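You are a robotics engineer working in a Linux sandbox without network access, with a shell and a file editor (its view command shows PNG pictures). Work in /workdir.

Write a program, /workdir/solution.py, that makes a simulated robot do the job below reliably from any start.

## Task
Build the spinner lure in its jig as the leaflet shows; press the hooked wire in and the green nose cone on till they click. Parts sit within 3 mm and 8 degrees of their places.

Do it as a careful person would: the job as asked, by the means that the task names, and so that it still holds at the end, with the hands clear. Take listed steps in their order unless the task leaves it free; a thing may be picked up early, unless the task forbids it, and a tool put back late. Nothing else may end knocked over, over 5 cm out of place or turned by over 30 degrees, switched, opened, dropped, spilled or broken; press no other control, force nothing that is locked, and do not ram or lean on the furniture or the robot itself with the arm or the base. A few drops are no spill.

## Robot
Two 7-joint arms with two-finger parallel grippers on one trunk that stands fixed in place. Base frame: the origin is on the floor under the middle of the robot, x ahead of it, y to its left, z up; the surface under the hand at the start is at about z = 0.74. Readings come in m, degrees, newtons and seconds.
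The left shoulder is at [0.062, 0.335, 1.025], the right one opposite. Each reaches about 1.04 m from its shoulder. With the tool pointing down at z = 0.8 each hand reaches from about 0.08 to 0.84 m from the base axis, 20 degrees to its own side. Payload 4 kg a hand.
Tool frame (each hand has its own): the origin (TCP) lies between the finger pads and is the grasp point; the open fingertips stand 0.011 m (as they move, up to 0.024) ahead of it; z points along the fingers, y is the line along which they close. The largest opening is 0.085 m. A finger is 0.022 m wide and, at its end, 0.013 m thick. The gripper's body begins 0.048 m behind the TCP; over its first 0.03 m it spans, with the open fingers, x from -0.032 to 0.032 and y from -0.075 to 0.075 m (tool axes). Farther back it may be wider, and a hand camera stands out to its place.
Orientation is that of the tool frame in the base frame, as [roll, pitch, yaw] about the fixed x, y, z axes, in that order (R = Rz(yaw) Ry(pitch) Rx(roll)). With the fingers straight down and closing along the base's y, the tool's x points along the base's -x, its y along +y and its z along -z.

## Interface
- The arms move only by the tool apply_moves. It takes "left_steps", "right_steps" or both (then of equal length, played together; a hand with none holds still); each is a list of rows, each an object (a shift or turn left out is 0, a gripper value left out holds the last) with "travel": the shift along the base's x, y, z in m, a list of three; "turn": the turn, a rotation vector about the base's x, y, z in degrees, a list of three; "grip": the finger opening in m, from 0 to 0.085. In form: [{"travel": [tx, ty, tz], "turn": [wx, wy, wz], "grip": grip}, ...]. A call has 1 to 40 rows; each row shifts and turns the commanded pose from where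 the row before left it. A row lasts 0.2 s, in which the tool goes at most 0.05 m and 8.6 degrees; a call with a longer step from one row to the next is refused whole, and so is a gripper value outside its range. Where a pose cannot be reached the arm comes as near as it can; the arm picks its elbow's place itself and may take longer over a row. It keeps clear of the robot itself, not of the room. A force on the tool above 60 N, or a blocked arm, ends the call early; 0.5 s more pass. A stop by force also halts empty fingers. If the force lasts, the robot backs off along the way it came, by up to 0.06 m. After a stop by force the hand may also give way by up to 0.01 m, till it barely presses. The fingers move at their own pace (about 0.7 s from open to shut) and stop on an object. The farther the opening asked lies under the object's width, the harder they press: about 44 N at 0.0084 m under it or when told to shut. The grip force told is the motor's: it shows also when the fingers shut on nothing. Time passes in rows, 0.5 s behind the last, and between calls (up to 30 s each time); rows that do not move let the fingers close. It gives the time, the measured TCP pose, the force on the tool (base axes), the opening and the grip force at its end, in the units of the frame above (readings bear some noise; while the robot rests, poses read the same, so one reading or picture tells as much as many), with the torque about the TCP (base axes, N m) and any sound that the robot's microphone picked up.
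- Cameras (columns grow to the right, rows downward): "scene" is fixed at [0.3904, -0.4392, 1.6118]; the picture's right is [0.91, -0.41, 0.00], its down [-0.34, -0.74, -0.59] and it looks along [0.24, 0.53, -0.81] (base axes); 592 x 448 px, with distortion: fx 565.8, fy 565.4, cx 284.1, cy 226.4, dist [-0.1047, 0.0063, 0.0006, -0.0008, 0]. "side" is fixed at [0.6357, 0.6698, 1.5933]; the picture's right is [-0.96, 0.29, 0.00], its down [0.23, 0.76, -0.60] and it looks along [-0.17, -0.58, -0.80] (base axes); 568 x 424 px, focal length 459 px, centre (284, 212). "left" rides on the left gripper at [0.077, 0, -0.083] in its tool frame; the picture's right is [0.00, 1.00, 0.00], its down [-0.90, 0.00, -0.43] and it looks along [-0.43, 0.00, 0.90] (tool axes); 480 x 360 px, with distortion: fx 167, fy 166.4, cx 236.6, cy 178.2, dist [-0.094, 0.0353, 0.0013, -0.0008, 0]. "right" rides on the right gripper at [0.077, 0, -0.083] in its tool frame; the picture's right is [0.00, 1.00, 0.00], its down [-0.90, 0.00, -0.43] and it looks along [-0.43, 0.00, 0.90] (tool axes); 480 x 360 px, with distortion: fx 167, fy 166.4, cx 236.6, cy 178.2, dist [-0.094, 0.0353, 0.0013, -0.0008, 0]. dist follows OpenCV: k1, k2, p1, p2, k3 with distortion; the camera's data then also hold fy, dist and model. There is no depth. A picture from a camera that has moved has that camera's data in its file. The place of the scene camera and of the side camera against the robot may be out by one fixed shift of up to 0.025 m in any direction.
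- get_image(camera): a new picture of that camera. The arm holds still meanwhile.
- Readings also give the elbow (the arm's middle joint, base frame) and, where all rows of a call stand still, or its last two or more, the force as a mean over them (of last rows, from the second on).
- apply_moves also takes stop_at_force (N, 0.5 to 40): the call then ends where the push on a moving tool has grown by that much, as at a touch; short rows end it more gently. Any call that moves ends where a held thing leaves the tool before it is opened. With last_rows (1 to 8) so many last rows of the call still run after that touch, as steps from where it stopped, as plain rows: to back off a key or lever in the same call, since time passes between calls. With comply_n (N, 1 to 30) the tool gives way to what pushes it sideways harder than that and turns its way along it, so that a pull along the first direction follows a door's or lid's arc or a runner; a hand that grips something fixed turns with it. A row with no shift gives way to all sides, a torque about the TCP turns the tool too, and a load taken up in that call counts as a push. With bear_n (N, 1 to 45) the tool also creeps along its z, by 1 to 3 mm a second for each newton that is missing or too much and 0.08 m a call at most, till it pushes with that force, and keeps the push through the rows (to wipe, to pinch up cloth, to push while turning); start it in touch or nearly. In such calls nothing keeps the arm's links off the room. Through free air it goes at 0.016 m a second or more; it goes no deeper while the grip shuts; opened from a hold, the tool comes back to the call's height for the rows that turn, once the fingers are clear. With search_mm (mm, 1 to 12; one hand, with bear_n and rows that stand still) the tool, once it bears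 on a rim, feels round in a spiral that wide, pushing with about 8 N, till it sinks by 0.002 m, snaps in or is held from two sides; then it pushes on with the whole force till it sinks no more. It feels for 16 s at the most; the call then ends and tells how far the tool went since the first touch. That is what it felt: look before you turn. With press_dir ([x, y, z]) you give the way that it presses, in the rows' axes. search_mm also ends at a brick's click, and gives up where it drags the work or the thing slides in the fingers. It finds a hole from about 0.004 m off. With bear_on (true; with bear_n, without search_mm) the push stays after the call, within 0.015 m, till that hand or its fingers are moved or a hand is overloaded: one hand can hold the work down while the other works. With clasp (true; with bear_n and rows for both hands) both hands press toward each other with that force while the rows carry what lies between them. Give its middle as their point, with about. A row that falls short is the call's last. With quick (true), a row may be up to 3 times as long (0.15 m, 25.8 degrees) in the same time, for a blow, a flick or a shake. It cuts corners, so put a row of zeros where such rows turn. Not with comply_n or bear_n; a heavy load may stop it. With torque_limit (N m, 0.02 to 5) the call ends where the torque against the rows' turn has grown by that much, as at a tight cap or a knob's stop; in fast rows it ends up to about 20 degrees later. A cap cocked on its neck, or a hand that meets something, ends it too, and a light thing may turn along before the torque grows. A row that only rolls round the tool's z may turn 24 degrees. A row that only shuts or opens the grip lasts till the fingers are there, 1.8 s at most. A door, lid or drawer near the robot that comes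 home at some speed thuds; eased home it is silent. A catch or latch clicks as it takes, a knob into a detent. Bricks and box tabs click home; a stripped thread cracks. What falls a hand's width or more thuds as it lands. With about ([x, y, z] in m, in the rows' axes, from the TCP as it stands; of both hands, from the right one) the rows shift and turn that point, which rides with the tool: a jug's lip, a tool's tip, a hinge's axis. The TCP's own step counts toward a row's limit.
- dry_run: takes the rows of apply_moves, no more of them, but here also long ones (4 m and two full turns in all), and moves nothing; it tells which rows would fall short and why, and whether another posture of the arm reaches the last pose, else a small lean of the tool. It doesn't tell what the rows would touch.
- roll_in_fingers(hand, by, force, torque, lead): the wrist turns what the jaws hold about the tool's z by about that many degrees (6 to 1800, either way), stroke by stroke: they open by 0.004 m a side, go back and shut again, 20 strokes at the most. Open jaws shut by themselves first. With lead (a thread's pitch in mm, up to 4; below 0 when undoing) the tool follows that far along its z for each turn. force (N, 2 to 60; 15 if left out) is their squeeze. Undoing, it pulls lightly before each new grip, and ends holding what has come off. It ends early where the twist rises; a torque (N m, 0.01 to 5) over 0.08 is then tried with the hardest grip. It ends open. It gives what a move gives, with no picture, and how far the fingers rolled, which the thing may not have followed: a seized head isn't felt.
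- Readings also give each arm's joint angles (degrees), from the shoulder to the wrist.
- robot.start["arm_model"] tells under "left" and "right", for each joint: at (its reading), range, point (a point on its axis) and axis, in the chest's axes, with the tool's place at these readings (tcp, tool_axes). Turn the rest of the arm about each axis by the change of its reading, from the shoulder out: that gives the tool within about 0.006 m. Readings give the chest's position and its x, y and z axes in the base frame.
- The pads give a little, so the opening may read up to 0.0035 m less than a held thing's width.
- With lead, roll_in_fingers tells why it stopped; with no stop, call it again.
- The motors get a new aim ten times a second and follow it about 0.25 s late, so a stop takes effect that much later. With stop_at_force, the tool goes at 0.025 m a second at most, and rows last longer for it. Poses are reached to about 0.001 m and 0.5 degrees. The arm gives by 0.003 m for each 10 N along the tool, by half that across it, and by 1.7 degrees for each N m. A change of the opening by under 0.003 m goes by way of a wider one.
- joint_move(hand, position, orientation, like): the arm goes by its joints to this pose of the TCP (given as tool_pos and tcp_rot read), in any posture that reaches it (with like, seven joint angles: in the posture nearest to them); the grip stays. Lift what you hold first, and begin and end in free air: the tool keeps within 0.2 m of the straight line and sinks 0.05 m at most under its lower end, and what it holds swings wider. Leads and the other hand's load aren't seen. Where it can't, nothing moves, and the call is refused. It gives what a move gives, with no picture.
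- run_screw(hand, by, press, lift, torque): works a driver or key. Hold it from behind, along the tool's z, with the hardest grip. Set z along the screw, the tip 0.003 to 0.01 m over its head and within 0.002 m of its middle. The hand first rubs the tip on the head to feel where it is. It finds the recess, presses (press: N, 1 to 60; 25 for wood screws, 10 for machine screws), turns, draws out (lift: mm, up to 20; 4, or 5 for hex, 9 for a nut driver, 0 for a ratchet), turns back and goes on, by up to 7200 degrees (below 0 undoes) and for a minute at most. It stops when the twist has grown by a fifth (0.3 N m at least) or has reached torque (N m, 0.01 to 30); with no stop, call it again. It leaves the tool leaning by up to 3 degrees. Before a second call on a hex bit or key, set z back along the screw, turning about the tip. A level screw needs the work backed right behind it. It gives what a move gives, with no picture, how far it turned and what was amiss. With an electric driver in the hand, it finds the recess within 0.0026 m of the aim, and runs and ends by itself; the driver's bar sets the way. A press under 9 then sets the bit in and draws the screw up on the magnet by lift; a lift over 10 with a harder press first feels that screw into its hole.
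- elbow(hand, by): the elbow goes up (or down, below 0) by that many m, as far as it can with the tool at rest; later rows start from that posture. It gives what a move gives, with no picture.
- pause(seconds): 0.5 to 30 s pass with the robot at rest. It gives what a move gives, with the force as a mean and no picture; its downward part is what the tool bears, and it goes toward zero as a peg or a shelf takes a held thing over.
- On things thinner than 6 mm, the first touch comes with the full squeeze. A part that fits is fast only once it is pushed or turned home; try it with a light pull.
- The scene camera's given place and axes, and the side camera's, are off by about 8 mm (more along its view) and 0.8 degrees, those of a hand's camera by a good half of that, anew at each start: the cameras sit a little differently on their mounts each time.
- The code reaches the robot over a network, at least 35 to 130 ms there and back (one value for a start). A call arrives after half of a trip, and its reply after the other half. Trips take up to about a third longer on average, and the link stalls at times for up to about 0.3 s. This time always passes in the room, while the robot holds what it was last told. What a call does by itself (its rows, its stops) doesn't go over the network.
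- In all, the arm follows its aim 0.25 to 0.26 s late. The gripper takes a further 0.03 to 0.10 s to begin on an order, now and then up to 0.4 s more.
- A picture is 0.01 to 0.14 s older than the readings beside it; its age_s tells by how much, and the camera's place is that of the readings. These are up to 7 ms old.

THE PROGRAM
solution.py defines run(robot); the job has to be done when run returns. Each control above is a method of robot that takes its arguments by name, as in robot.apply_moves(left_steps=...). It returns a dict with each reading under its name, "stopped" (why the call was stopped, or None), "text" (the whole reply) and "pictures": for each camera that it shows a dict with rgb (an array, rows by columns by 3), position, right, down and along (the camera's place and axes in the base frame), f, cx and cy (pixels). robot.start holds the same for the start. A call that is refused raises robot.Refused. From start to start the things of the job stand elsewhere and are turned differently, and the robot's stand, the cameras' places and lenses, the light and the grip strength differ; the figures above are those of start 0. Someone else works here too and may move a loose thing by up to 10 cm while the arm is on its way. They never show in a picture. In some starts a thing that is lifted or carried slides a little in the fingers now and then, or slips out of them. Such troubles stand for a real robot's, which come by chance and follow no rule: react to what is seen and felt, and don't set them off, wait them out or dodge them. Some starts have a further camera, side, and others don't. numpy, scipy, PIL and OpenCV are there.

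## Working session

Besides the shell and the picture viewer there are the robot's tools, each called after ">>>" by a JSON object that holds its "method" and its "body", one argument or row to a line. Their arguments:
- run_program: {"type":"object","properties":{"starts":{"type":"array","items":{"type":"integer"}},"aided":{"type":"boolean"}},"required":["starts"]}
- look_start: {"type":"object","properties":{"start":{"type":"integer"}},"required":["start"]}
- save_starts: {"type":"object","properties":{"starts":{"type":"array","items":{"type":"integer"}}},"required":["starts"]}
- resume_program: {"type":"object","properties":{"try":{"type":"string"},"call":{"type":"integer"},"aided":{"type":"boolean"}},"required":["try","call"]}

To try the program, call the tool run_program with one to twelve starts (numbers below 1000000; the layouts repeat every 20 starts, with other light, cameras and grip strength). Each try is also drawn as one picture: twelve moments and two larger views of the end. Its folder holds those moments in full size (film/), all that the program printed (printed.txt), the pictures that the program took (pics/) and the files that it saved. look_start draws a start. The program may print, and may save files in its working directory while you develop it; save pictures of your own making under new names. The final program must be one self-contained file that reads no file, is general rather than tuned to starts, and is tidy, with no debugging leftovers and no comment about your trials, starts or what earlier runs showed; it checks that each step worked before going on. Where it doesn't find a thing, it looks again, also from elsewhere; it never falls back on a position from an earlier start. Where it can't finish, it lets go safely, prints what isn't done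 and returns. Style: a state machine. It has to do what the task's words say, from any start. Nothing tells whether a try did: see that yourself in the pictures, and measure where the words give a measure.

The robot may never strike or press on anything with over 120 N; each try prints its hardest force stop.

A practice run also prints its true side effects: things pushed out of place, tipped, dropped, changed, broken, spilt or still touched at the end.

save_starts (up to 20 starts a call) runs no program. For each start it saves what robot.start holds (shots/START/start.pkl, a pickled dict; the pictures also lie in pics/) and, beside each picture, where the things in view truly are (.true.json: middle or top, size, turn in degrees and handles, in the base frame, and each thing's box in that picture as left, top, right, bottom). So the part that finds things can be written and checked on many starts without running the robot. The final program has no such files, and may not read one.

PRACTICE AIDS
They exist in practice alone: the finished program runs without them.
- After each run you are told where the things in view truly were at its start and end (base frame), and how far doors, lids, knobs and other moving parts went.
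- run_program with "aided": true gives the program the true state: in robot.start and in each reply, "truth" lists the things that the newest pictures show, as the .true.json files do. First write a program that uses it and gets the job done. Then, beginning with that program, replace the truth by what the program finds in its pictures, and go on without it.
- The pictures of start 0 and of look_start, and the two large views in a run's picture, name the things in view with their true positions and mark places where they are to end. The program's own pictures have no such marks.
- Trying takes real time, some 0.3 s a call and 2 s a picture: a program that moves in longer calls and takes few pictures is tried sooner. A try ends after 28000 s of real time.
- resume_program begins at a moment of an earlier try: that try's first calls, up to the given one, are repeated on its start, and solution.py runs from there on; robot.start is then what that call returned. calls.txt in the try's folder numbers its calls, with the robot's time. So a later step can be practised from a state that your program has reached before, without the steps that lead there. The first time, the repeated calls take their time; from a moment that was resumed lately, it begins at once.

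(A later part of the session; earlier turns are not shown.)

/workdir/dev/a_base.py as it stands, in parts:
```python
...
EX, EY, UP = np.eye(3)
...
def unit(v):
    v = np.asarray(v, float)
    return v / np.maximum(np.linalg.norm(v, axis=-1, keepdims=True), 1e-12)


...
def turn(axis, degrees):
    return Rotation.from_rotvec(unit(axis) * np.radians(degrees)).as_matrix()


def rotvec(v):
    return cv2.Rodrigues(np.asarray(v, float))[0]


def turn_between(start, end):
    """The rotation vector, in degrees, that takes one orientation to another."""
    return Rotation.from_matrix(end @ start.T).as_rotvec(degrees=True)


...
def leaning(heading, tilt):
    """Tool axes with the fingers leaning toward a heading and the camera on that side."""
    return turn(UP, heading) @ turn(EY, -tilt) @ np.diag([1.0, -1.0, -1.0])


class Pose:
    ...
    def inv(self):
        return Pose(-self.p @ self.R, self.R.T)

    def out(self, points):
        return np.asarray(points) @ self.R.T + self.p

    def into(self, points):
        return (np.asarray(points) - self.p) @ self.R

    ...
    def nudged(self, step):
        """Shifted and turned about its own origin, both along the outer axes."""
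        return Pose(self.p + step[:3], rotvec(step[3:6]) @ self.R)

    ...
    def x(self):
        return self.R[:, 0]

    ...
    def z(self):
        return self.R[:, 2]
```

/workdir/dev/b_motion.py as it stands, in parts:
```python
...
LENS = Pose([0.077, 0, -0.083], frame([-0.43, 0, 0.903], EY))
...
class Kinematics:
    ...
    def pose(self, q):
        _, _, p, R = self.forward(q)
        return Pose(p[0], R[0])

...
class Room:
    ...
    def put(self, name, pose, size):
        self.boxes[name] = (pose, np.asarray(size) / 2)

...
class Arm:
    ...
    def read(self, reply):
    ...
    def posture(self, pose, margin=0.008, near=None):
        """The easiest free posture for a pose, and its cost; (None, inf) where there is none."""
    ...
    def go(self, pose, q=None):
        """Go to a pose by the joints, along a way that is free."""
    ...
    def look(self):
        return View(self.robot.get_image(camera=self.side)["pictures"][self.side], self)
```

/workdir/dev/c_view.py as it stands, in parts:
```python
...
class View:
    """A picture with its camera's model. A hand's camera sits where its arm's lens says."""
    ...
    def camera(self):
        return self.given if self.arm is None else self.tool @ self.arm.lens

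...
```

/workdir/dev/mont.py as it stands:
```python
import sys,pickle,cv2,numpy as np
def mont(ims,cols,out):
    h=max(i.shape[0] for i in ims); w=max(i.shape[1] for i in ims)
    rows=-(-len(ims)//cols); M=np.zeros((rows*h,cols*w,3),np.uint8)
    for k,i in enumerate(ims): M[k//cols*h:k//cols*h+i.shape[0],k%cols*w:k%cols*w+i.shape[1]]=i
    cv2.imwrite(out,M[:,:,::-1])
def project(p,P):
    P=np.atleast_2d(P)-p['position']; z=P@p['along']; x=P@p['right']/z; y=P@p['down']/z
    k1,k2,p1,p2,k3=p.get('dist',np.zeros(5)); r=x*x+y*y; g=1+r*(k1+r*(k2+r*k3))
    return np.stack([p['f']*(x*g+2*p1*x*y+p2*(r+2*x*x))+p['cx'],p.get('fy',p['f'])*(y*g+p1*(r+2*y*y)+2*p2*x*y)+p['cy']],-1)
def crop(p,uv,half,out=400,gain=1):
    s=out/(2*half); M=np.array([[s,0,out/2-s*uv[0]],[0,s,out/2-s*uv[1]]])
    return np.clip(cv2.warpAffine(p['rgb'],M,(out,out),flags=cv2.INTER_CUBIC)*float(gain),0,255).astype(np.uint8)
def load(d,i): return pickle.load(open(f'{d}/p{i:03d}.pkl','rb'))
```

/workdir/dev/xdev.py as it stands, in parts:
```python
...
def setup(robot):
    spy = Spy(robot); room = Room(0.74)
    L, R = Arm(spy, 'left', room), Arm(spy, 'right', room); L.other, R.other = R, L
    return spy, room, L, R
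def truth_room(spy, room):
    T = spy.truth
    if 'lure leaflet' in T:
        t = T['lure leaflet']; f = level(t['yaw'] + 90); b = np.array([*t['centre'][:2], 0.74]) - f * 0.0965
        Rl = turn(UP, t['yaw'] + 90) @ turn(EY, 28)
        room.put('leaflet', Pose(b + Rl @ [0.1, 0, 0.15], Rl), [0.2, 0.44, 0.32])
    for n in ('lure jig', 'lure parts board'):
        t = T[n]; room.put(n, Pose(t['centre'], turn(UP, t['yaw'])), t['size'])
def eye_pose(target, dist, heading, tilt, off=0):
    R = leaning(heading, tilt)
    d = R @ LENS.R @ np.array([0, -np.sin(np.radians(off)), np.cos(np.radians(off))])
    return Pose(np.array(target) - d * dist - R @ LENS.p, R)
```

```bash
cd /workdir/dev; cat > off.py <<'E'
import pickle,glob,os,sys,time
from mont import mont
import mont as M
for f in sorted(glob.glob('/workdir/dev/[a-w]_*.py'))+['/workdir/dev/xdev.py']: exec(compile(open(f).read(),f,'exec'))
class FakeArm:
    def __init__(s,side): s.side=side; s.lens=LENS
def views(d,idx=None,arms=None):
    d=glob.glob('/workdir/runs/'+d+'*')[0]
    arms=arms or {s:FakeArm(s) for s in ('left','right')}; out=[]
    fs=sorted(glob.glob(d+'/p[0-9]*.pkl'))
    for i,f in enumerate(fs):
        if idx is not None and i not in idx: continue
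        p=pickle.load(open(f,'rb')); a=arms.get(p['cam'])
        if a is not None:
            r=p['read']; a.pose=Pose(r[a.side+'_tool_pos'],Rotation.from_euler('xyz',r[a.side+'_tcp_rot'],degrees=True).as_matrix()); a.gap=r[a.side+'_finger_gap']
        v=View(p,a); v.tag=p['tag']; v.truth=p['truth']; v.cam=p['cam']; v.read=p['read']; v.i=i; v.age=p.get('age_s'); out.append(v)
    return out
def crop(v,P,half,out=300,gain=None,pts=(),img=None):
    "half in metres round P"
    uv=v.project(np.array(P,float)); hp=half*v.focal[0]/max(v.camera.into(np.array(P,float))[2],0.02)
    s=out/(2*hp); A=np.array([[s,0,out/2-s*uv[0]],[0,s,out/2-s*uv[1]]])
    im=cv2.warpAffine(v.rgb if img is None else img,A,(out,out),flags=cv2.INTER_CUBIC)
    if gain is None: gain=150/max(np.percentile(v.rgb.max(-1),70),30)
    im=np.ascontiguousarray(np.clip(im*gain,0,255).astype(np.uint8))
    if im.ndim==2: im=np.dstack([im]*3).copy()
    for k,Q in enumerate(pts):
        Q=np.atleast_2d(Q); q=v.project(Q) if Q.shape[1]==3 else Q
        for a in q*s+A[:,2]:
            if np.all(np.abs(a)<1e4): cv2.circle(im,(int(a[0]*16),int(a[1]*16)),12,[(255,0,255),(0,255,255),(0,255,0),(255,255,0)][k%4],-1,cv2.LINE_AA,4)
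    return im
E
python3 - <<'E'
exec(open('off.py').read())
V=views('005_start10')
for v in V[:3]:
    l=v.tool.inv()@v.given; print(l.p,l.z,l.x,v.age)
def box(c,s):
    t=np.linspace(-.5,.5,9); P=[]
    for a in (-.5,.5):
        for b in (-.5,.5):
            P+=[[u,a,b] for u in t]+[[a,u,b] for u in t]
    return np.array(P)*s+c
mont([crop(v,[.51,-.215,.76],0.085,500,pts=[box([.51,-.215,.746],[.09,.12,.012])]) for v in [V[i] for i in (0,1,2,4,5,6)]],3,'../v/a.png')
E
```

```text
[ 0.0757  0.0004 -0.0832] [-0.4299  0.0005  0.9029] [0.0022 1.     0.0005] 0.074
[ 0.0759 -0.0011 -0.0829] [-0.4305  0.0012  0.9026] [ 0.0015  1.     -0.0007] 0.085
[ 0.0777  0.001  -0.0818] [-0.431   0.0001  0.9023] [ 0.0002  1.     -0.    ] 0.076
```

View /workdir/v/a.png

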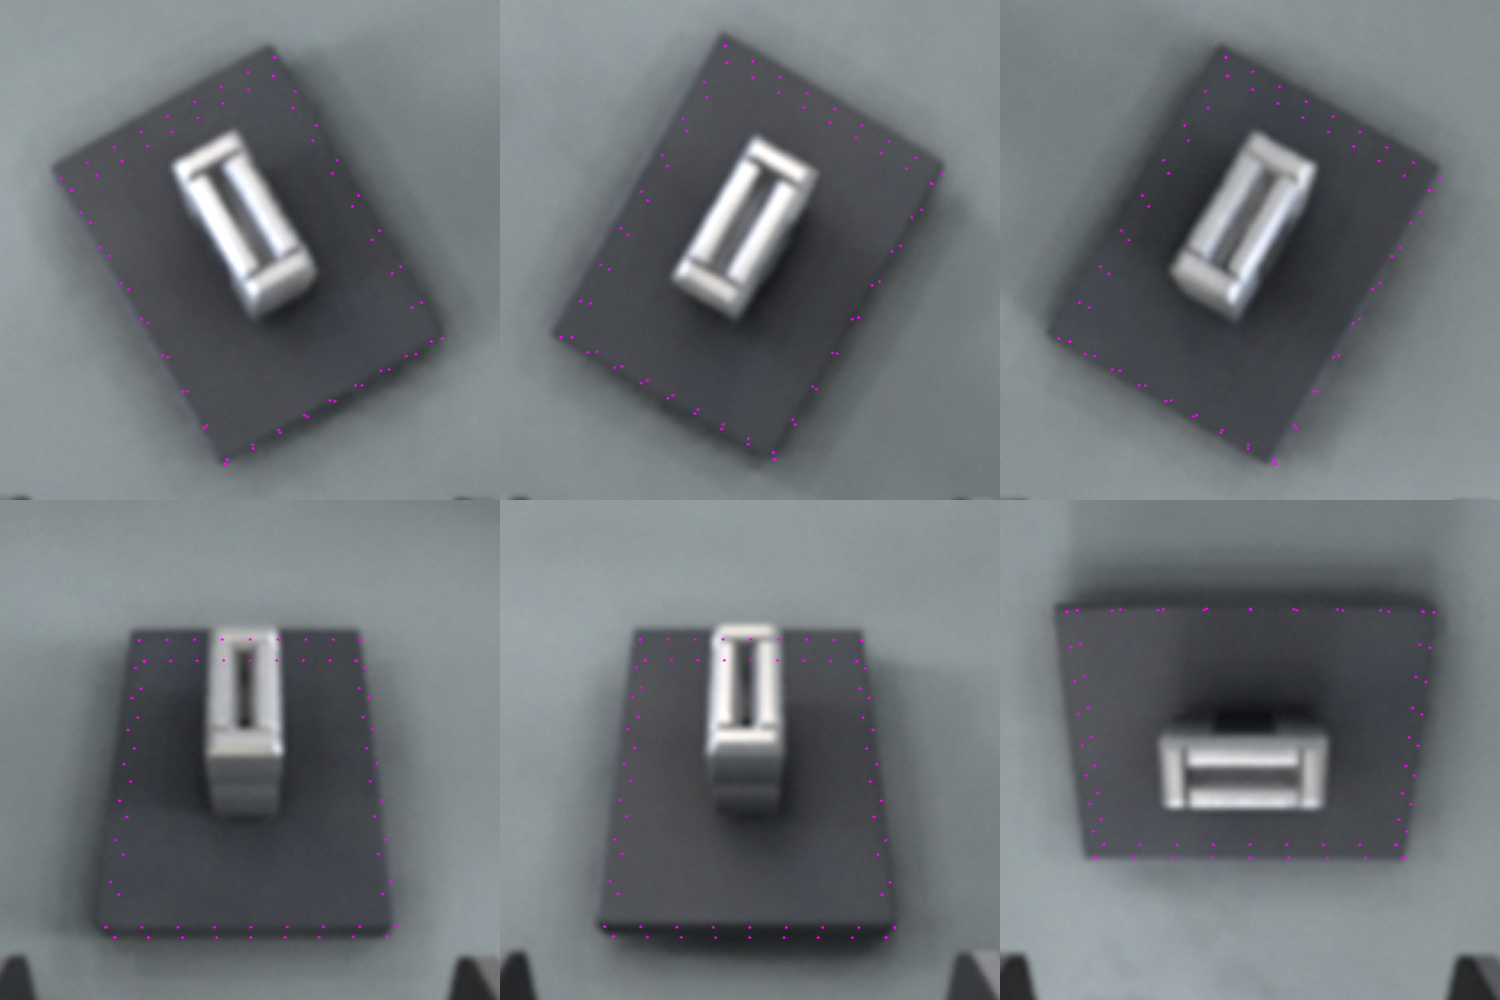

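```bash
cd /workdir/dev; cat > t_cal.py.txt <<'E'
exec(open('off.py').read())
def sample(img,uv):
    return ndimage.map_coordinates(img,[uv[...,1],uv[...,0]],order=3,mode='nearest',prefilter=False)
def edges(v,P,T,N,reach,cam=None):
    uv=v.project(P,cam); t=unit(v.project(P+T*1e-4,cam)-uv); n=np.stack([t[:,1],-t[:,0]],1)
    n*=np.sign(np.sum(n*(v.project(P+N*1e-4,cam)-uv),1))[:,None]
    s=np.arange(-reach-1,reach+1.01,0.25)
    g=(v.rgb.mean(-1)/255)**GAM
    prof=np.mean([sample(g,uv[:,None]+s[:,None]*n[:,None]+k*t[:,None]) for k in (-1,0,1)],0)
    d=prof[:,4:]-prof[:,:-4]; ss=s[2:-2]
    k=np.clip(d.argmax(1),2,d.shape[1]-3); i=np.arange(len(k)); a,b,c=d[i,k-2],d[i,k],d[i,k+2]
    off=ss[k]+0.5*np.clip(0.5*(a-c)/np.minimum(a-2*b+c,-1e-9),-1,1)
    return uv+off[:,None]*n,n,b
def rect(a,b,k=20):
    t=np.linspace(-.92,.92,k); P=[];T=[];N=[]
    for s in (-1,1):
        P+=[[u*a,s*b,0] for u in t]+[[s*a,u*b,0] for u in t]; T+=[[1,0,0]]*k+[[0,1,0]]*k; N+=[[0,s,0]]*k+[[s,0,0]]*k
    return np.array(P),np.array(T,float),np.array(N,float)
GAM=1
for run,J in (('005_start10',[.51,-.215,.752]),('005_start17',[.51,-.315,.752])):
  V=views(run)
  for mode in ('tool','given','free'):
    P0,T,N=rect(.045,.06)
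    nv=len(V); x=np.zeros(13+(6*nv if mode=='free' else 0))
    def cam(i,x):
        v=V[i]; base=v.tool@LENS if mode!='given' else v.given
        c=base@Pose(x[4:7],rotvec(x[7:10]))
        if mode=='free': c=c.nudged(x[13+6*i:19+6*i])
        return c
    def pts(x): return Pose(J+x[:3],rotvec([0,0,x[3]])).out(P0)
    for reach in (8,4,2,2):
        obs=[]
        for i,v in enumerate(V):
            c=cam(i,x); P=pts(x); m=np.sum((c.p-P)*N,1)<-0.004
            m&=~((np.abs(P0[:,0])<0.022)&(np.abs(c.p[1]-J[1])>0.06))
            e,n,st=edges(v,P[m],T[m],N[m],reach,c); obs.append((m,e,n))
        def res(x):
            P=pts(x); r=[]
            for i,(v,(m,e,n)) in enumerate(zip(V,obs)):
                uv=(v.project(P[m],cam(i,x))-v.centre)*(1+x[11])+v.centre
                r.append(np.sum((uv-e)*n,1)+x[10])
            r.append([x[11]*1000,x[12]])
            if mode=='free': r.append((x[13:].reshape(-1,6)/[.001,.001,.001,.001,.001,.001]).ravel()*0.15)
            return np.concatenate(r)
        s=least_squares(res,x,loss='soft_l1',f_scale=0.3,x_scale=1e-3); x=s.x
    r=res(x); print(run,mode,'jig',x[:4]*1000,'cam',x[4:7]*1000,np.degrees(x[7:10]),'bias',x[10],'mad',np.median(np.abs(r)))
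    if mode=='free':
        for i,v in enumerate(V): print(x[13+6*i:16+6*i]*1000,(v.given.p-(v.tool@LENS).p)*1000, turn_between((v.tool@LENS).R,v.given.R))
E
python3 t_cal.py.txt
```

```text
005_start10 tool jig [ 1.3204 -0.0544  1.3215  3.7312] cam [ 1.444  -2.9271  7.6746] [-0.6883  0.1113 -0.41  ] bias 0.013066863818685258 mad 0.3250393695606476
005_start10 given jig [ 1.1119 -1.3117  0.8801 10.3936] cam [ 2.0622 -2.933   7.9094] [-0.6436  0.0085 -0.706 ] bias -0.06503553513764704 mad 0.33813893263296624
005_start10 free jig [ 1.4952 -1.7711  1.4348  3.0911] cam [ 0.5112  1.4008 10.519 ] [ 0.5373  0.1794 -0.3987] bias -0.1947130886831497 mad 0.19619280894622543
[-0.0712  3.8575 -3.7343] [-0.3376 -1.2926 -0.4255] [-0.0111 -0.0248  0.1237]
[-0.5232  1.8431 -4.057 ] [-0.4487 -1.4074 -0.4824] [ 0.0044 -0.0729  0.0652]
[-1.5192  3.5395 -2.5297] [-0.2974 -1.4338 -0.804 ] [0.0578 0.0407 0.0091]
[-1.4863 -1.603   0.093 ] [-0.4157 -1.522  -0.63  ] [ 0.0525 -0.105   0.1583]
[-0.8205  0.7687  1.9127] [-0.4036 -1.4913 -0.4611] [0.1066 0.0007 0.0666]
[ 0.4966 -4.2585  2.6637] [-0.4499 -1.317  -0.012 ] [-0.0294 -0.0622  0.0181]
[ 1.351  -2.2855  0.3587] [-0.3547 -1.179  -0.5341] [-0.0421  0.0028  0.1086]
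[ 0.4793 -1.0873  1.1   ] [-0.6449 -1.1766 -0.4341] [-0.0304 -0.1047  0.0213]
[ 0.9911 17.6537 -2.292 ] [-0.7018 -1.2182 -0.3953] [ 0.0636 -0.0244  0.0338]
[-0.3256 -1.6798  1.4561] [-0.4098 -0.8348 -0.5759] [-0.0187 -0.0473  0.0467]
[ 1.3256 -0.8333  1.2568] [-0.5376 -1.366  -0.4819] [ 0.0487 -0.0878  0.0707]
005_start17 tool jig [ 0.1657 -0.3446  2.4722  2.2846] cam [ 1.3873 -2.6018 -8.7885] [-0.3486 -0.2832 -0.227 ] bias -0.016847430041552217 mad 0.1795734906664517
005_start17 given jig [0.6215 0.3581 1.531  4.9623] cam [ 1.0344 -2.9212 -7.8114] [-0.3081 -0.1793 -0.3778] bias -0.09716887926278693 mad 0.18343501808040244
005_start17 free jig [ 0.5664 -1.0368  3.3151  0.4807] cam [ 0.2763 -2.6183 -3.9959] [-0.0311 -0.04   -0.1062] bias -1.113560165198961 mad 0.14253788572066112
[ 0.3642  2.759  -2.035 ] [ 0.7074  0.6249 -0.3855] [-0.019   0.0952  0.0473]
[ 0.8302  0.8715 -1.7189] [ 0.776   0.597  -0.1061] [-0.0379 -0.0343 -0.0424]
[ 0.0816 -0.5364  0.9421] [ 0.2635  0.5836 -0.3245] [ 0.0423  0.0525 -0.0592]
[-0.4256 -0.0244  0.5126] [ 0.8245  0.8806 -0.7527] [0.0414 0.0613 0.0544]
[0.2153 0.4481 0.2893] [ 0.3345  1.1089 -0.2609] [ 0.0811 -0.03    0.035 ]
[ 0.6671 -1.2593 -0.7186] [ 0.3964  0.5913 -0.4611] [ 0.0371  0.0017 -0.0546]
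[-1.5169  0.646  -2.6495] [ 0.1902  0.7771 -0.2681] [-0.0315  0.0279 -0.0283]
[ 0.1007 -0.5905  1.2829] [0.4 0.8 0. ] [ 0.0359  0.0411 -0.0222]
[ 0.3603 -1.0123  1.4176] [ 0.1334  0.8295 -0.2662] [ 0.073   0.0501 -0.0018]
[-0.5066  0.42   -0.0507] [ 0.0817  1.1752 -0.556 ] [0.0066 0.0347 0.0425]
[-0.4004 -0.8776  1.4649] [ 0.3371  0.4897 -0.3984] [ 0.0088 -0.0124 -0.0036]
```

```bash
cd /workdir/dev; sed -i 's/for reach in (8,4,2,2)/for reach in (12,12,8,6,4,2,2)/; s/for mode in (.tool.,.given.,.free.)/for mode in ("tool","given")/' t_cal.py.txt; cat >> t_cal.py.txt <<'E'
    k=0
    for i,(m,e,n) in enumerate(obs):
        rr=r[k:k+len(e)]; k+=len(e); side=(np.arange(80)//20)[m]
        if mode=='tool': print('   ',i,' '.join('%d:%5.2f/%.2f'%(s,rr[side==s].mean(),rr[side==s].std()) for s in set(side)))
E
python3 t_cal.py.txt
```

```text
005_start10 tool jig [ 1.3205 -0.0545  1.3214  3.7317] cam [ 1.444  -2.9274  7.6748] [-0.6884  0.1113 -0.41  ] bias 0.013052584424368414 mad 0.32506902837343665
    0 0:-2.06/0.98 1: 0.50/0.33 2:-0.01/0.11 3:-0.90/1.50
    1 0:-1.58/1.24 1:-0.16/0.23 2:-0.10/0.15 3:-1.14/1.19
    2 0: 0.21/0.23 1: 0.88/0.28 2:-0.05/0.15 3:-1.43/1.50
    3 0: 0.19/0.11 1:-0.10/0.17 2:-0.06/0.20 3:-1.81/1.11
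    4 0:-0.07/0.09 1:-0.32/0.12 3: 0.11/1.44
    5 1:-0.01/0.24 2:-0.23/0.09 3: 0.55/0.36
    6 0:-0.60/1.10 1:-0.39/0.11 2:-0.21/0.18
    7 0:-0.45/1.20 2:-0.05/0.17 3: 0.40/0.88
    8 0:-0.61/0.14 3: 1.30/1.26
    9 0:-0.10/0.21 1: 0.80/0.25 2: 0.01/0.16 3: 0.15/0.55
    10 0: 0.21/0.08 2: 0.31/0.14 3: 1.17/1.23
005_start10 given jig [ 1.1119 -1.3117  0.8801 10.3934] cam [ 2.0624 -2.9329  7.9094] [-0.6436  0.0084 -0.706 ] bias -0.06503322779032536 mad 0.33804481285964744
005_start17 tool jig [ 0.1657 -0.3446  2.4722  2.2835] cam [ 1.3872 -2.6015 -8.7886] [-0.3485 -0.2832 -0.2269] bias -0.016828053012101104 mad 0.17954496343225035
    0 0:-2.00/0.93 1: 0.00/0.26 2:-0.03/0.06 3:-0.06/0.11
    1 0:-1.75/1.03 1:-0.17/0.20 2:-0.11/0.11 3: 0.20/0.20
    2 0: 0.10/0.65 1: 0.28/0.55 2:-0.05/0.32 3: 0.16/0.10
    3 0: 0.10/0.16 1: 0.16/0.12 2: 0.18/0.23 3:-1.20/1.14
    4 0:-0.09/0.05 1:-0.00/0.16 3: 0.28/0.18
    5 1:-0.21/0.17 2:-0.41/0.07 3:-0.01/0.23
    6 0:-1.41/1.26 1: 0.21/0.06 2:-0.11/0.17
    7 0:-0.43/1.20 2: 0.00/0.13 3: 0.01/0.05
    8 0:-0.06/0.14 3: 0.01/0.17
    9 0: 0.06/0.16 1: 0.04/0.43 2: 0.10/0.09 3:-0.02/0.08
    10 0: 0.39/0.16 2:-0.12/0.06 3: 0.75/1.19
005_start17 given jig [0.6215 0.3581 1.5309 4.962 ] cam [ 1.0343 -2.9214 -7.8114] [-0.3081 -0.1793 -0.3778] bias -0.09716768445850887 mad 0.18342264830394406
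```

```bash
cd /workdir/dev; python3 - <<'E'
exec(open('off.py').read())
ims=[]
for run,J in (('005_start10',[.51,-.215,.752]),('005_start17',[.51,-.315,.752])):
    V=views(run)
    for i in (0,6):
        v=V[i]; L=np.log(v.rgb+3); g=L.mean(-1)
        a=crop(v,J,.085,380); 
        ims.append(a)
        G=cv2.GaussianBlur(g,(0,0),0.7)-cv2.GaussianBlur(g,(0,0),2.5)
        ims.append(crop(v,J,.085,380,1,img=(128+G*900).astype(np.float32)))
    s=np.arange(-6,7)
    v=V[0]
    for P,N in (([0,-.06,0],-EY),([0,.06,0],EY),([.045,0,0],EX),([-.045,0,0],-EX)):
        P=np.array(J)+P; uv=v.project(P); n=unit(v.project(P+N*1e-3)-uv); t=np.array([n[1],-n[0]])
        q=uv+np.arange(-8,9)[:,None,None]*n+np.arange(-3,4)[None,:,None]*t
        pr=cv2.remap(v.rgb,q[...,0].astype('f4'),q[...,1].astype('f4'),1).mean(1)
        print(np.round(pr[:,1]).astype(int),np.round(pr[:,1]-pr[:,2]).astype(int))
mont(ims,4,'../v/a.png')
E
```

```text
[63 63 64 64 63 63 60 55 51 49 52 57 67 77 86 92 96] [-5 -5 -4 -4 -4 -4 -5 -4 -3 -2 -1 -1 -1 -2 -2 -2 -2]
[ 68  68  69  70  70  70  70  70  71  71  71  73  81  95 106 111 115] [-4 -4 -3 -3 -4 -4 -4 -4 -4 -5 -5 -4 -4 -3 -3 -2 -2]
[54 55 55 56 56 55 55 55 55 58 65 70 74 78 83 87 90] [-3 -3 -3 -2 -3 -3 -3 -4 -3 -2 -2 -1 -1 -1 -1 -1 -1]
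[ 66  67  67  68  67  68  67  68  73  81  87  88  90  91  94  97 100] [-4 -3 -3 -3 -3 -4 -4 -5 -6 -7 -7 -5 -3 -3 -2 -2 -3]
[52 53 53 53 52 53 53 48 43 43 46 51 57 62 68 73 77] [-3 -3 -4 -4 -4 -4 -4 -3 -2 -1 -1  0  0  0  0 -1 -1]
[ 66  66  66  68  77  93 101 103 106 109 111 113 115 116 116 117 119] [-3 -3 -3 -3 -2 -1 -1  0  0  0  0  0  0  0  0  0  0]
[54 54 54 53 52 55 69 79 81 85 90 93 94 96 98 99 99] [-2 -2 -3 -3 -3 -2 -1  0  0  0  0  1  1  0  0  0  0]
[ 62  62  61  62  62  62  62  64  71  78  83  85  89  92  95  98 101] [-3 -3 -4 -4 -4 -4 -5 -6 -5 -3 -1  0 -1 -1 -1  0  0]
```

View /workdir/v/a.png

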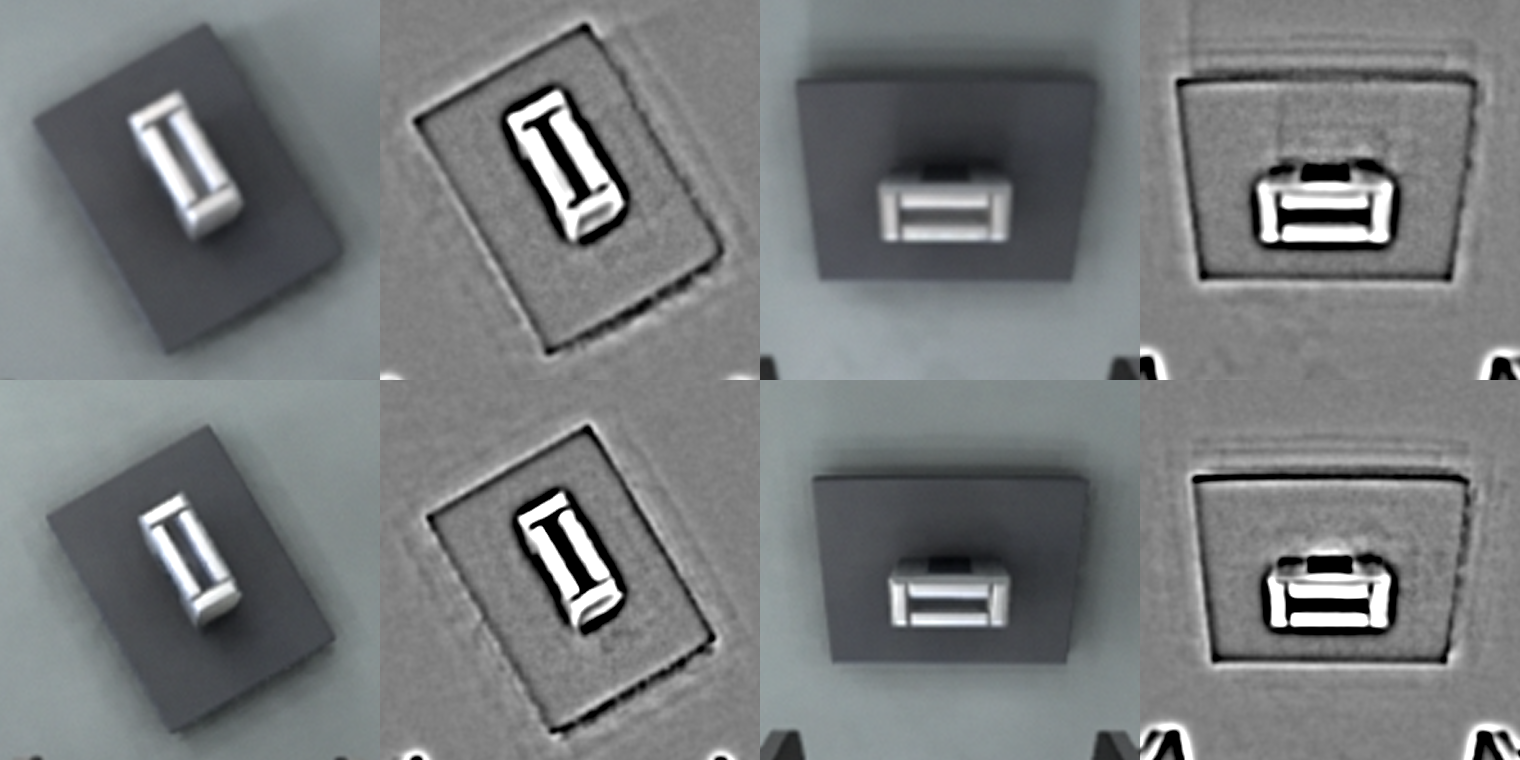

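```bash
cd /workdir/dev; cat >> xdev.py <<'E'
def log(*a):
    with open('log.txt','a') as f: print(*a,file=f)
def best_view(a,target,dist,headings,tilts,off=5):
    C=[]
    for hd in headings:
        for t in tilts:
            P=eye_pose(target,dist,hd,t,off); q,c=a.posture(P,near=a.q,margin=0.012)
            if q is not None: C.append((c,hd,t,P,q))
    if not C: log('no view',target,headings,tilts); return None
    c,hd,t,P,q=min(C,key=lambda z:z[0]); a.go(P,q); log(a.side,a.robot.tag,hd,t,'%.1f'%c,np.round(q),a.reply['time']); return a.look()
E
cat > e4.py <<'E'
def run(robot):
    spy, room, L, R = setup(robot)
    pickle.dump(robot.start,open('start.pkl','wb'))
    spy.tag='start'; L.look(); R.look()
    truth_room(spy, room)
    B = np.array(spy.truth['lure parts board']['centre']); B[2]=0.745
    spy.tag='rcal'
    if L.pose.p[1]<B[1]+0.2: L.go(Pose([0.38,B[1]+0.25,1.08],L.pose.R))
    truth_room(spy, room)
    best_view(R,B+[0,-.13,0],.24,[150,120],[15,5],10)
    best_view(R,B+[0,-.10,0],.22,[90,75],[50,45],10)
    best_view(R,B+[0,-.15,0],.22,[30,45,60],[25,15],10)
    R.go(Pose([0.36,B[1]-0.62,0.98],leaning(70,20)))
    truth_room(spy, room)
    spy.tag='survey'
    for dy in (0.16,0.0,-0.16):
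        best_view(L,B+[0,dy,0],.26,[-90,-80,-100],[25,20],18)
    best_view(L,B+[0,-.08,0],.26,[-20,-30],[45,35,25,15],10)
    best_view(L,B+[0,.08,0],.24,[30,10,-10],[10,0,20],15)
    for n in ['hooked wire','lure skirt','brass lure body','red bead','lure propeller','yellow bead','nose cone']:
        c=np.array(spy.truth[n]['centre']); spy.tag=n
        v=best_view(L,c,.155,range(-120,61,20),[37],-5)
        v=best_view(L,c,.14,range(-120,61,20),[0,5,-5],0)
    log(spy.wall)
E
cat a_base.py b_motion.py c_view.py xdev.py e4.py > ../solution.py
```

```text
(no output)
```

>>> {"method": "run_program", "body": {
  "starts": [5,8,9,11],
  "aided": true
}}

```text
start 5: the program ran to its end; ended at 104 s after 43 calls; force stops 0; side effects: none; picture: runs/006_start5/film.png
truly, at the start (base frame, m): lure skirt middle [0.312, 0.182, 0.762], turned -126.0 degrees; brass lure body middle [0.536, -0.003, 0.754], turned 161.0 degrees; red bead middle [0.562, 0.155, 0.747], turned -139.0 degrees; lure propeller middle [0.453, 0.021, 0.747], turned 157.0 degrees; yellow bead middle [0.338, 0.395, 0.746], turned -105.0 degrees; hooked wire middle [0.515, 0.374, 0.743], turned 85.0 degrees; nose cone middle [0.378, 0.081, 0.763], turned -142.0 degrees; lure jig middle [0.41, -0.165, 0.766], turned -90.0 degrees; lure parts board middle [0.42, 0.195, 0.761], turned -90.0 degrees; lure leaflet middle [0.738, 0.035, 0.873], turned -78.0 degrees
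truly, at the end (base frame, m): lure skirt middle [0.312, 0.182, 0.762], turned -126.0 degrees; brass lure body middle [0.536, -0.003, 0.754], turned 161.0 degrees; red bead middle [0.562, 0.155, 0.747], turned -139.0 degrees; lure propeller middle [0.453, 0.021, 0.747], turned 157.0 degrees; yellow bead middle [0.338, 0.395, 0.746], turned -105.0 degrees; hooked wire middle [0.515, 0.374, 0.743], turned 85.0 degrees; nose cone middle [0.378, 0.081, 0.763], turned -142.0 degrees; lure parts board middle [0.42, 0.195, 0.761], turned -90.0 degrees; yellow beaded hook middle [0.327, -0.458, 0.756], turned -82.0 degrees; blue beaded hook middle [0.412, -0.476, 0.756], turned -96.0 degrees; yellow rig braid middle [0.34, -0.563, 0.75]; red beaded hook middle [0.509, -0.462, 0.756], turned -76.0 degrees; blue rig braid middle [0.42, -0.578, 0.75]; rig parts board middle [0.42, -0.575, 0.747], turned -90.0 degrees; yellow lead weight middle [0.346, -0.647, 0.757], turned -104.0 degrees; blue lead weight middle [0.42, -0.672, 0.757], turned -80.0 degrees

start 8: the program ran to its end; ended at 100 s after 46 calls; force stops 0; side effects: none; picture: runs/006_start8/film.png
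truly, at the start (base frame, m): lure skirt middle [0.34, 0.19, 0.753], turned 151.0 degrees; brass lure body middle [0.405, 0.428, 0.754], turned 18.0 degrees; red bead middle [0.616, 0.301, 0.747], turned -142.0 degrees; lure propeller middle [0.353, 0.235, 0.749], turned 14.0 degrees; yellow bead middle [0.45, 0.363, 0.755], turned 30.0 degrees; hooked wire middle [0.35, 0.143, 0.747], turned -26.0 degrees; nose cone middle [0.329, 0.378, 0.754], turned 136.0 degrees; lure jig middle [0.46, -0.115, 0.766], turned -90.0 degrees; lure parts board middle [0.47, 0.245, 0.761], turned -90.0 degrees; lure leaflet middle [0.76, -0.021, 0.873], turned -86.0 degrees
truly, at the end (base frame, m): lure skirt middle [0.34, 0.19, 0.753], turned 151.0 degrees; brass lure body middle [0.405, 0.428, 0.754], turned 18.0 degrees; red bead middle [0.616, 0.301, 0.747], turned -142.0 degrees; lure propeller middle [0.353, 0.235, 0.749], turned 14.0 degrees; yellow bead middle [0.45, 0.363, 0.755], turned 30.0 degrees; hooked wire middle [0.35, 0.143, 0.747], turned -26.0 degrees; nose cone middle [0.329, 0.378, 0.754], turned 136.0 degrees; lure parts board middle [0.47, 0.245, 0.761], turned -90.0 degrees; yellow beaded hook middle [0.377, -0.408, 0.756], turned -82.0 degrees; blue beaded hook middle [0.462, -0.425, 0.756], turned -96.0 degrees; yellow rig braid middle [0.391, -0.513, 0.75]; blue rig braid middle [0.471, -0.528, 0.75]; rig parts board middle [0.47, -0.525, 0.747], turned -90.0 degrees; red beaded hook middle [0.559, -0.412, 0.756], turned -76.0 degrees; yellow lead weight middle [0.396, -0.597, 0.757], turned -104.0 degrees; red rig braid middle [0.558, -0.519, 0.75]

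start 9: the program ran to its end; ended at 89 s after 45 calls; force stops 0; side effects: none; picture: runs/006_start9/film.png
truly, at the start (base frame, m): lure skirt middle [0.299, -0.059, 0.758], turned -157.0 degrees; brass lure body middle [0.294, 0.087, 0.754], turned -107.0 degrees; red bead middle [0.391, 0.061, 0.756], turned -82.0 degrees; lure propeller middle [0.41, 0.213, 0.749], turned -102.0 degrees; yellow bead middle [0.552, 0.088, 0.746], turned -175.0 degrees; hooked wire middle [0.334, 0.235, 0.745], turned 171.0 degrees; nose cone middle [0.469, 0.241, 0.754], turned 158.0 degrees; lure parts board middle [0.42, 0.045, 0.761], turned -90.0 degrees; lure jig middle [0.41, -0.315, 0.766], turned -90.0 degrees; lure leaflet middle [0.77, -0.14, 0.873], turned -90.0 degrees
truly, at the end (base frame, m): lure skirt middle [0.299, -0.059, 0.758], turned -157.0 degrees; brass lure body middle [0.294, 0.087, 0.754], turned -107.0 degrees; red bead middle [0.391, 0.061, 0.756], turned -82.0 degrees; lure propeller middle [0.41, 0.213, 0.749], turned -102.0 degrees; yellow bead middle [0.552, 0.088, 0.746], turned -175.0 degrees; hooked wire middle [0.334, 0.235, 0.745], turned 171.0 degrees; nose cone middle [0.469, 0.241, 0.754], turned 158.0 degrees; lure parts board middle [0.42, 0.045, 0.761], turned -90.0 degrees; yellow beaded hook middle [0.327, -0.608, 0.756], turned -82.0 degrees; blue beaded hook middle [0.412, -0.626, 0.756], turned -96.0 degrees; yellow rig braid middle [0.34, -0.713, 0.75]; red beaded hook middle [0.509, -0.612, 0.756], turned -76.0 degrees; blue rig braid middle [0.42, -0.728, 0.75]; rig parts board middle [0.42, -0.725, 0.747], turned -90.0 degrees; red rig braid middle [0.508, -0.719, 0.75]; yellow lead weight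 middle [0.346, -0.797, 0.757], turned -104.0 degrees

start 11: the program ran to its end; ended at 67 s after 31 calls; force stops 0; side effects: none; picture: runs/006_start11/film.png
truly, at the start (base frame, m): lure skirt middle [0.593, 0.202, 0.753], turned -178.0 degrees; brass lure body middle [0.28, 0.266, 0.754], turned 154.0 degrees; red bead middle [0.351, 0.178, 0.757], turned 11.0 degrees; lure propeller middle [0.52, 0.124, 0.756], turned 168.0 degrees; yellow bead middle [0.522, -0.028, 0.748], turned 69.0 degrees; hooked wire middle [0.408, -0.016, 0.748], turned 111.0 degrees; nose cone middle [0.391, 0.055, 0.763], turned 36.0 degrees; lure jig middle [0.41, -0.215, 0.766], turned -90.0 degrees; lure parts board middle [0.42, 0.145, 0.761], turned -90.0 degrees; lure leaflet middle [0.758, 0.029, 0.873], turned -79.0 degrees; red beaded hook middle [0.509, -0.512, 0.756], turned -76.0 degrees; blue beaded hook middle [0.412, -0.526, 0.756], turned -96.0 degrees; yellow beaded hook middle [0.327, -0.508, 0.756], turned -82.0 degrees
truly, at the end (base frame, m): lure skirt middle [0.593, 0.202, 0.753], turned -178.0 degrees; brass lure body middle [0.28, 0.266, 0.754], turned 154.0 degrees; red bead middle [0.351, 0.178, 0.757], turned 11.0 degrees; lure propeller middle [0.52, 0.124, 0.756], turned 168.0 degrees; yellow bead middle [0.522, -0.028, 0.748], turned 69.0 degrees; hooked wire middle [0.408, -0.016, 0.748], turned 111.0 degrees; nose cone middle [0.391, 0.055, 0.763], turned 36.0 degrees; lure parts board middle [0.42, 0.145, 0.761], turned -90.0 degrees; lure jig middle [0.41, -0.215, 0.766], turned -90.0 degrees; yellow beaded hook middle [0.327, -0.508, 0.756], turned -82.0 degrees; blue beaded hook middle [0.412, -0.526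, 0.756], turned -96.0 degrees; lure leaflet middle [0.758, 0.029, 0.873], turned -79.0 degrees; yellow rig braid middle [0.341, -0.613, 0.75]; red beaded hook middle [0.509, -0.512, 0.756], turned -76.0 degrees; blue rig braid middle [0.421, -0.628, 0.75]; rig parts board middle [0.42, -0.625, 0.747], turned -90.0 degrees
```

```bash
cd /workdir/runs; ls; cat 006_start5/log.txt
```

```text
002_start10
003_start10
004_start10
005_start10
005_start17
006_start11
006_start5
006_start8
006_start9
right rcal 150 15 0.4 [ 24.  47. -22.  71.   2.  69. 110.] 2.7
right rcal 90 45 1.7 [ -1.  44. -23. 120. -80.  28. 151.] 7.8
right rcal 45 15 0.8 [  16.   34.  -44.  112. -133.  -35.  136.] 11.8
left survey -80 20 2.4 [-67.  33. -46. 109.   4.  52. 102.] 33.5
left survey -100 25 0.2 [-49.  40. -53. 107.   8.  52.  97.] 35.2
left survey -100 25 0.3 [-22.  35. -43. 109.  -3.  41.  87.] 37.3
left survey -30 15 1.9 [-13.  18. -53. 126.  33.  32. -34.] 44.1
left survey 10 0 0.5 [-24.  21. -44. 119.  20.  47. -42.] 45.8
left hooked wire -80 37 1.4 [-55.  58. -39.  97.  -4.  45. 111.] 55.5
left hooked wire -120 5 0.4 [-30.  48. -33.  97.  28.  47. 106.] 60.6
no view [0.312 0.182 0.762] range(-120, 61, 20) [37]
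left lure skirt 0 -5 2.6 [  4.  30. -32. 131.  26.  30. -57.] 72.2
left brass lure body 60 37 1.1 [  47.   65.  -18.   60.   49.   83. -136.] 80.1
left brass lure body 60 5 0.4 [  25.   56.  -29.   73.   33.   61. -121.] 83.7
no view [0.562 0.155 0.747] range(-120, 61, 20) [37]
no view [0.562 0.155 0.747] range(-120, 61, 20) [0, 5, -5]
no view [0.453 0.021 0.747] range(-120, 61, 20) [37]
no view [0.453 0.021 0.747] range(-120, 61, 20) [0, 5, -5]
left yellow bead -100 37 2.1 [-34.  45.  11. 112. 146. -60. -10.] 100.8
left yellow bead -120 5 1.8 [  3.  32.  30. 130. 142. -31.  -2.] 103.9
no view [0.378 0.081 0.763] range(-120, 61, 20) [37]
no view [0.378 0.081 0.763] range(-120, 61, 20) [0, 5, -5]
{'get_image': [17, 11.08931279182434], 'joint_move': [26, 56.32453465461731]}
```

```bash
cd /workdir/dev; python3 - <<'E'
exec(open('off.py').read())
V=views('006_start8')
mont([np.clip(v.rgb*150/np.percentile(v.rgb.max(-1),70),0,255).astype(np.uint8) for v in V[:1]+V[2:10]],3,'../v/a.png')
E
python3 - <<'E'
s=open('/workdir/dev/xdev.py').read()
s=s.replace("""    for n in ('lure jig', 'lure parts board'):
        t = T[n]; room.put(n, Pose(t['centre'], turn(UP, t['yaw'])), t['size'])
""","""    t = T['lure jig']; room.put('jig', Pose(t['centre'], turn(UP, t['yaw'])), t['size'])
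    t = T['lure parts board']; b = Pose([*t['centre'][:2], 0.7445], turn(UP, t['yaw'])); room.put('board', b, [.32,.22,.009])
    room.put('holder', b @ Pose([-.105,.055,.02]), [.05,.025,.04])
""")
open('/workdir/dev/xdev.py','w').write(s)
E
cat a_base.py b_motion.py c_view.py xdev.py e4.py > ../solution.py
```

```text
(no output)
```

View /workdir/v/a.png

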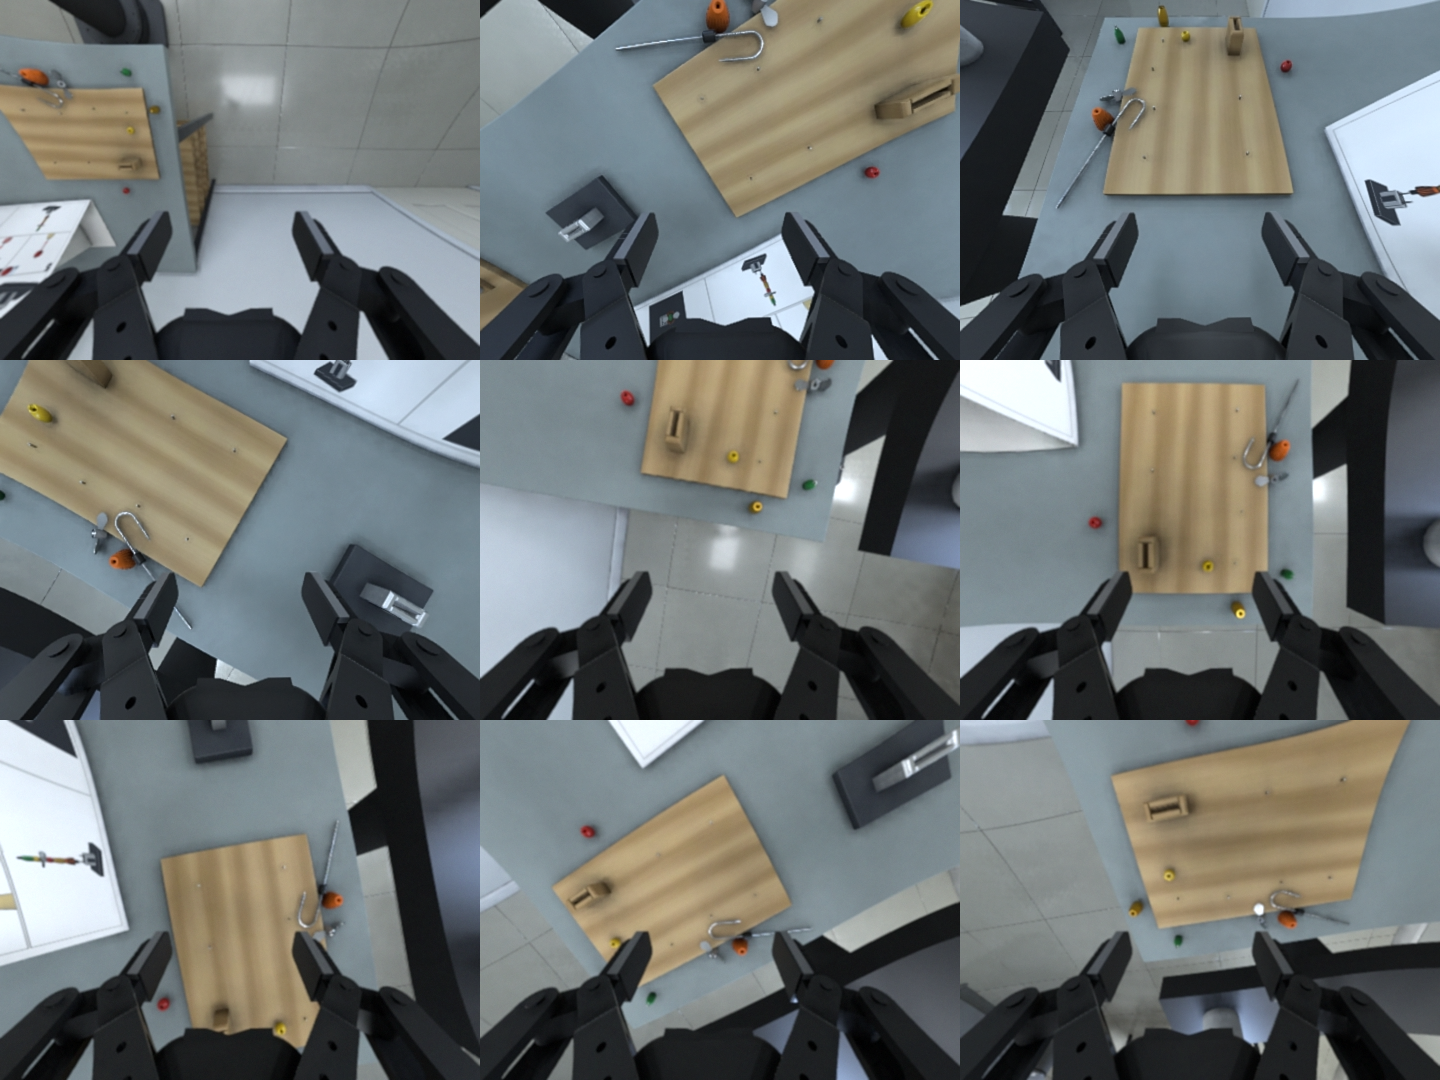

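```bash
cd /workdir/dev; sed -i 's/for dy in (0.16,0.0,-0.16)/for dy in (0.13,0.0,-0.15)/' e4.py; cat a_base.py b_motion.py c_view.py xdev.py e4.py > ../solution.py
```

```text
(no output)
```

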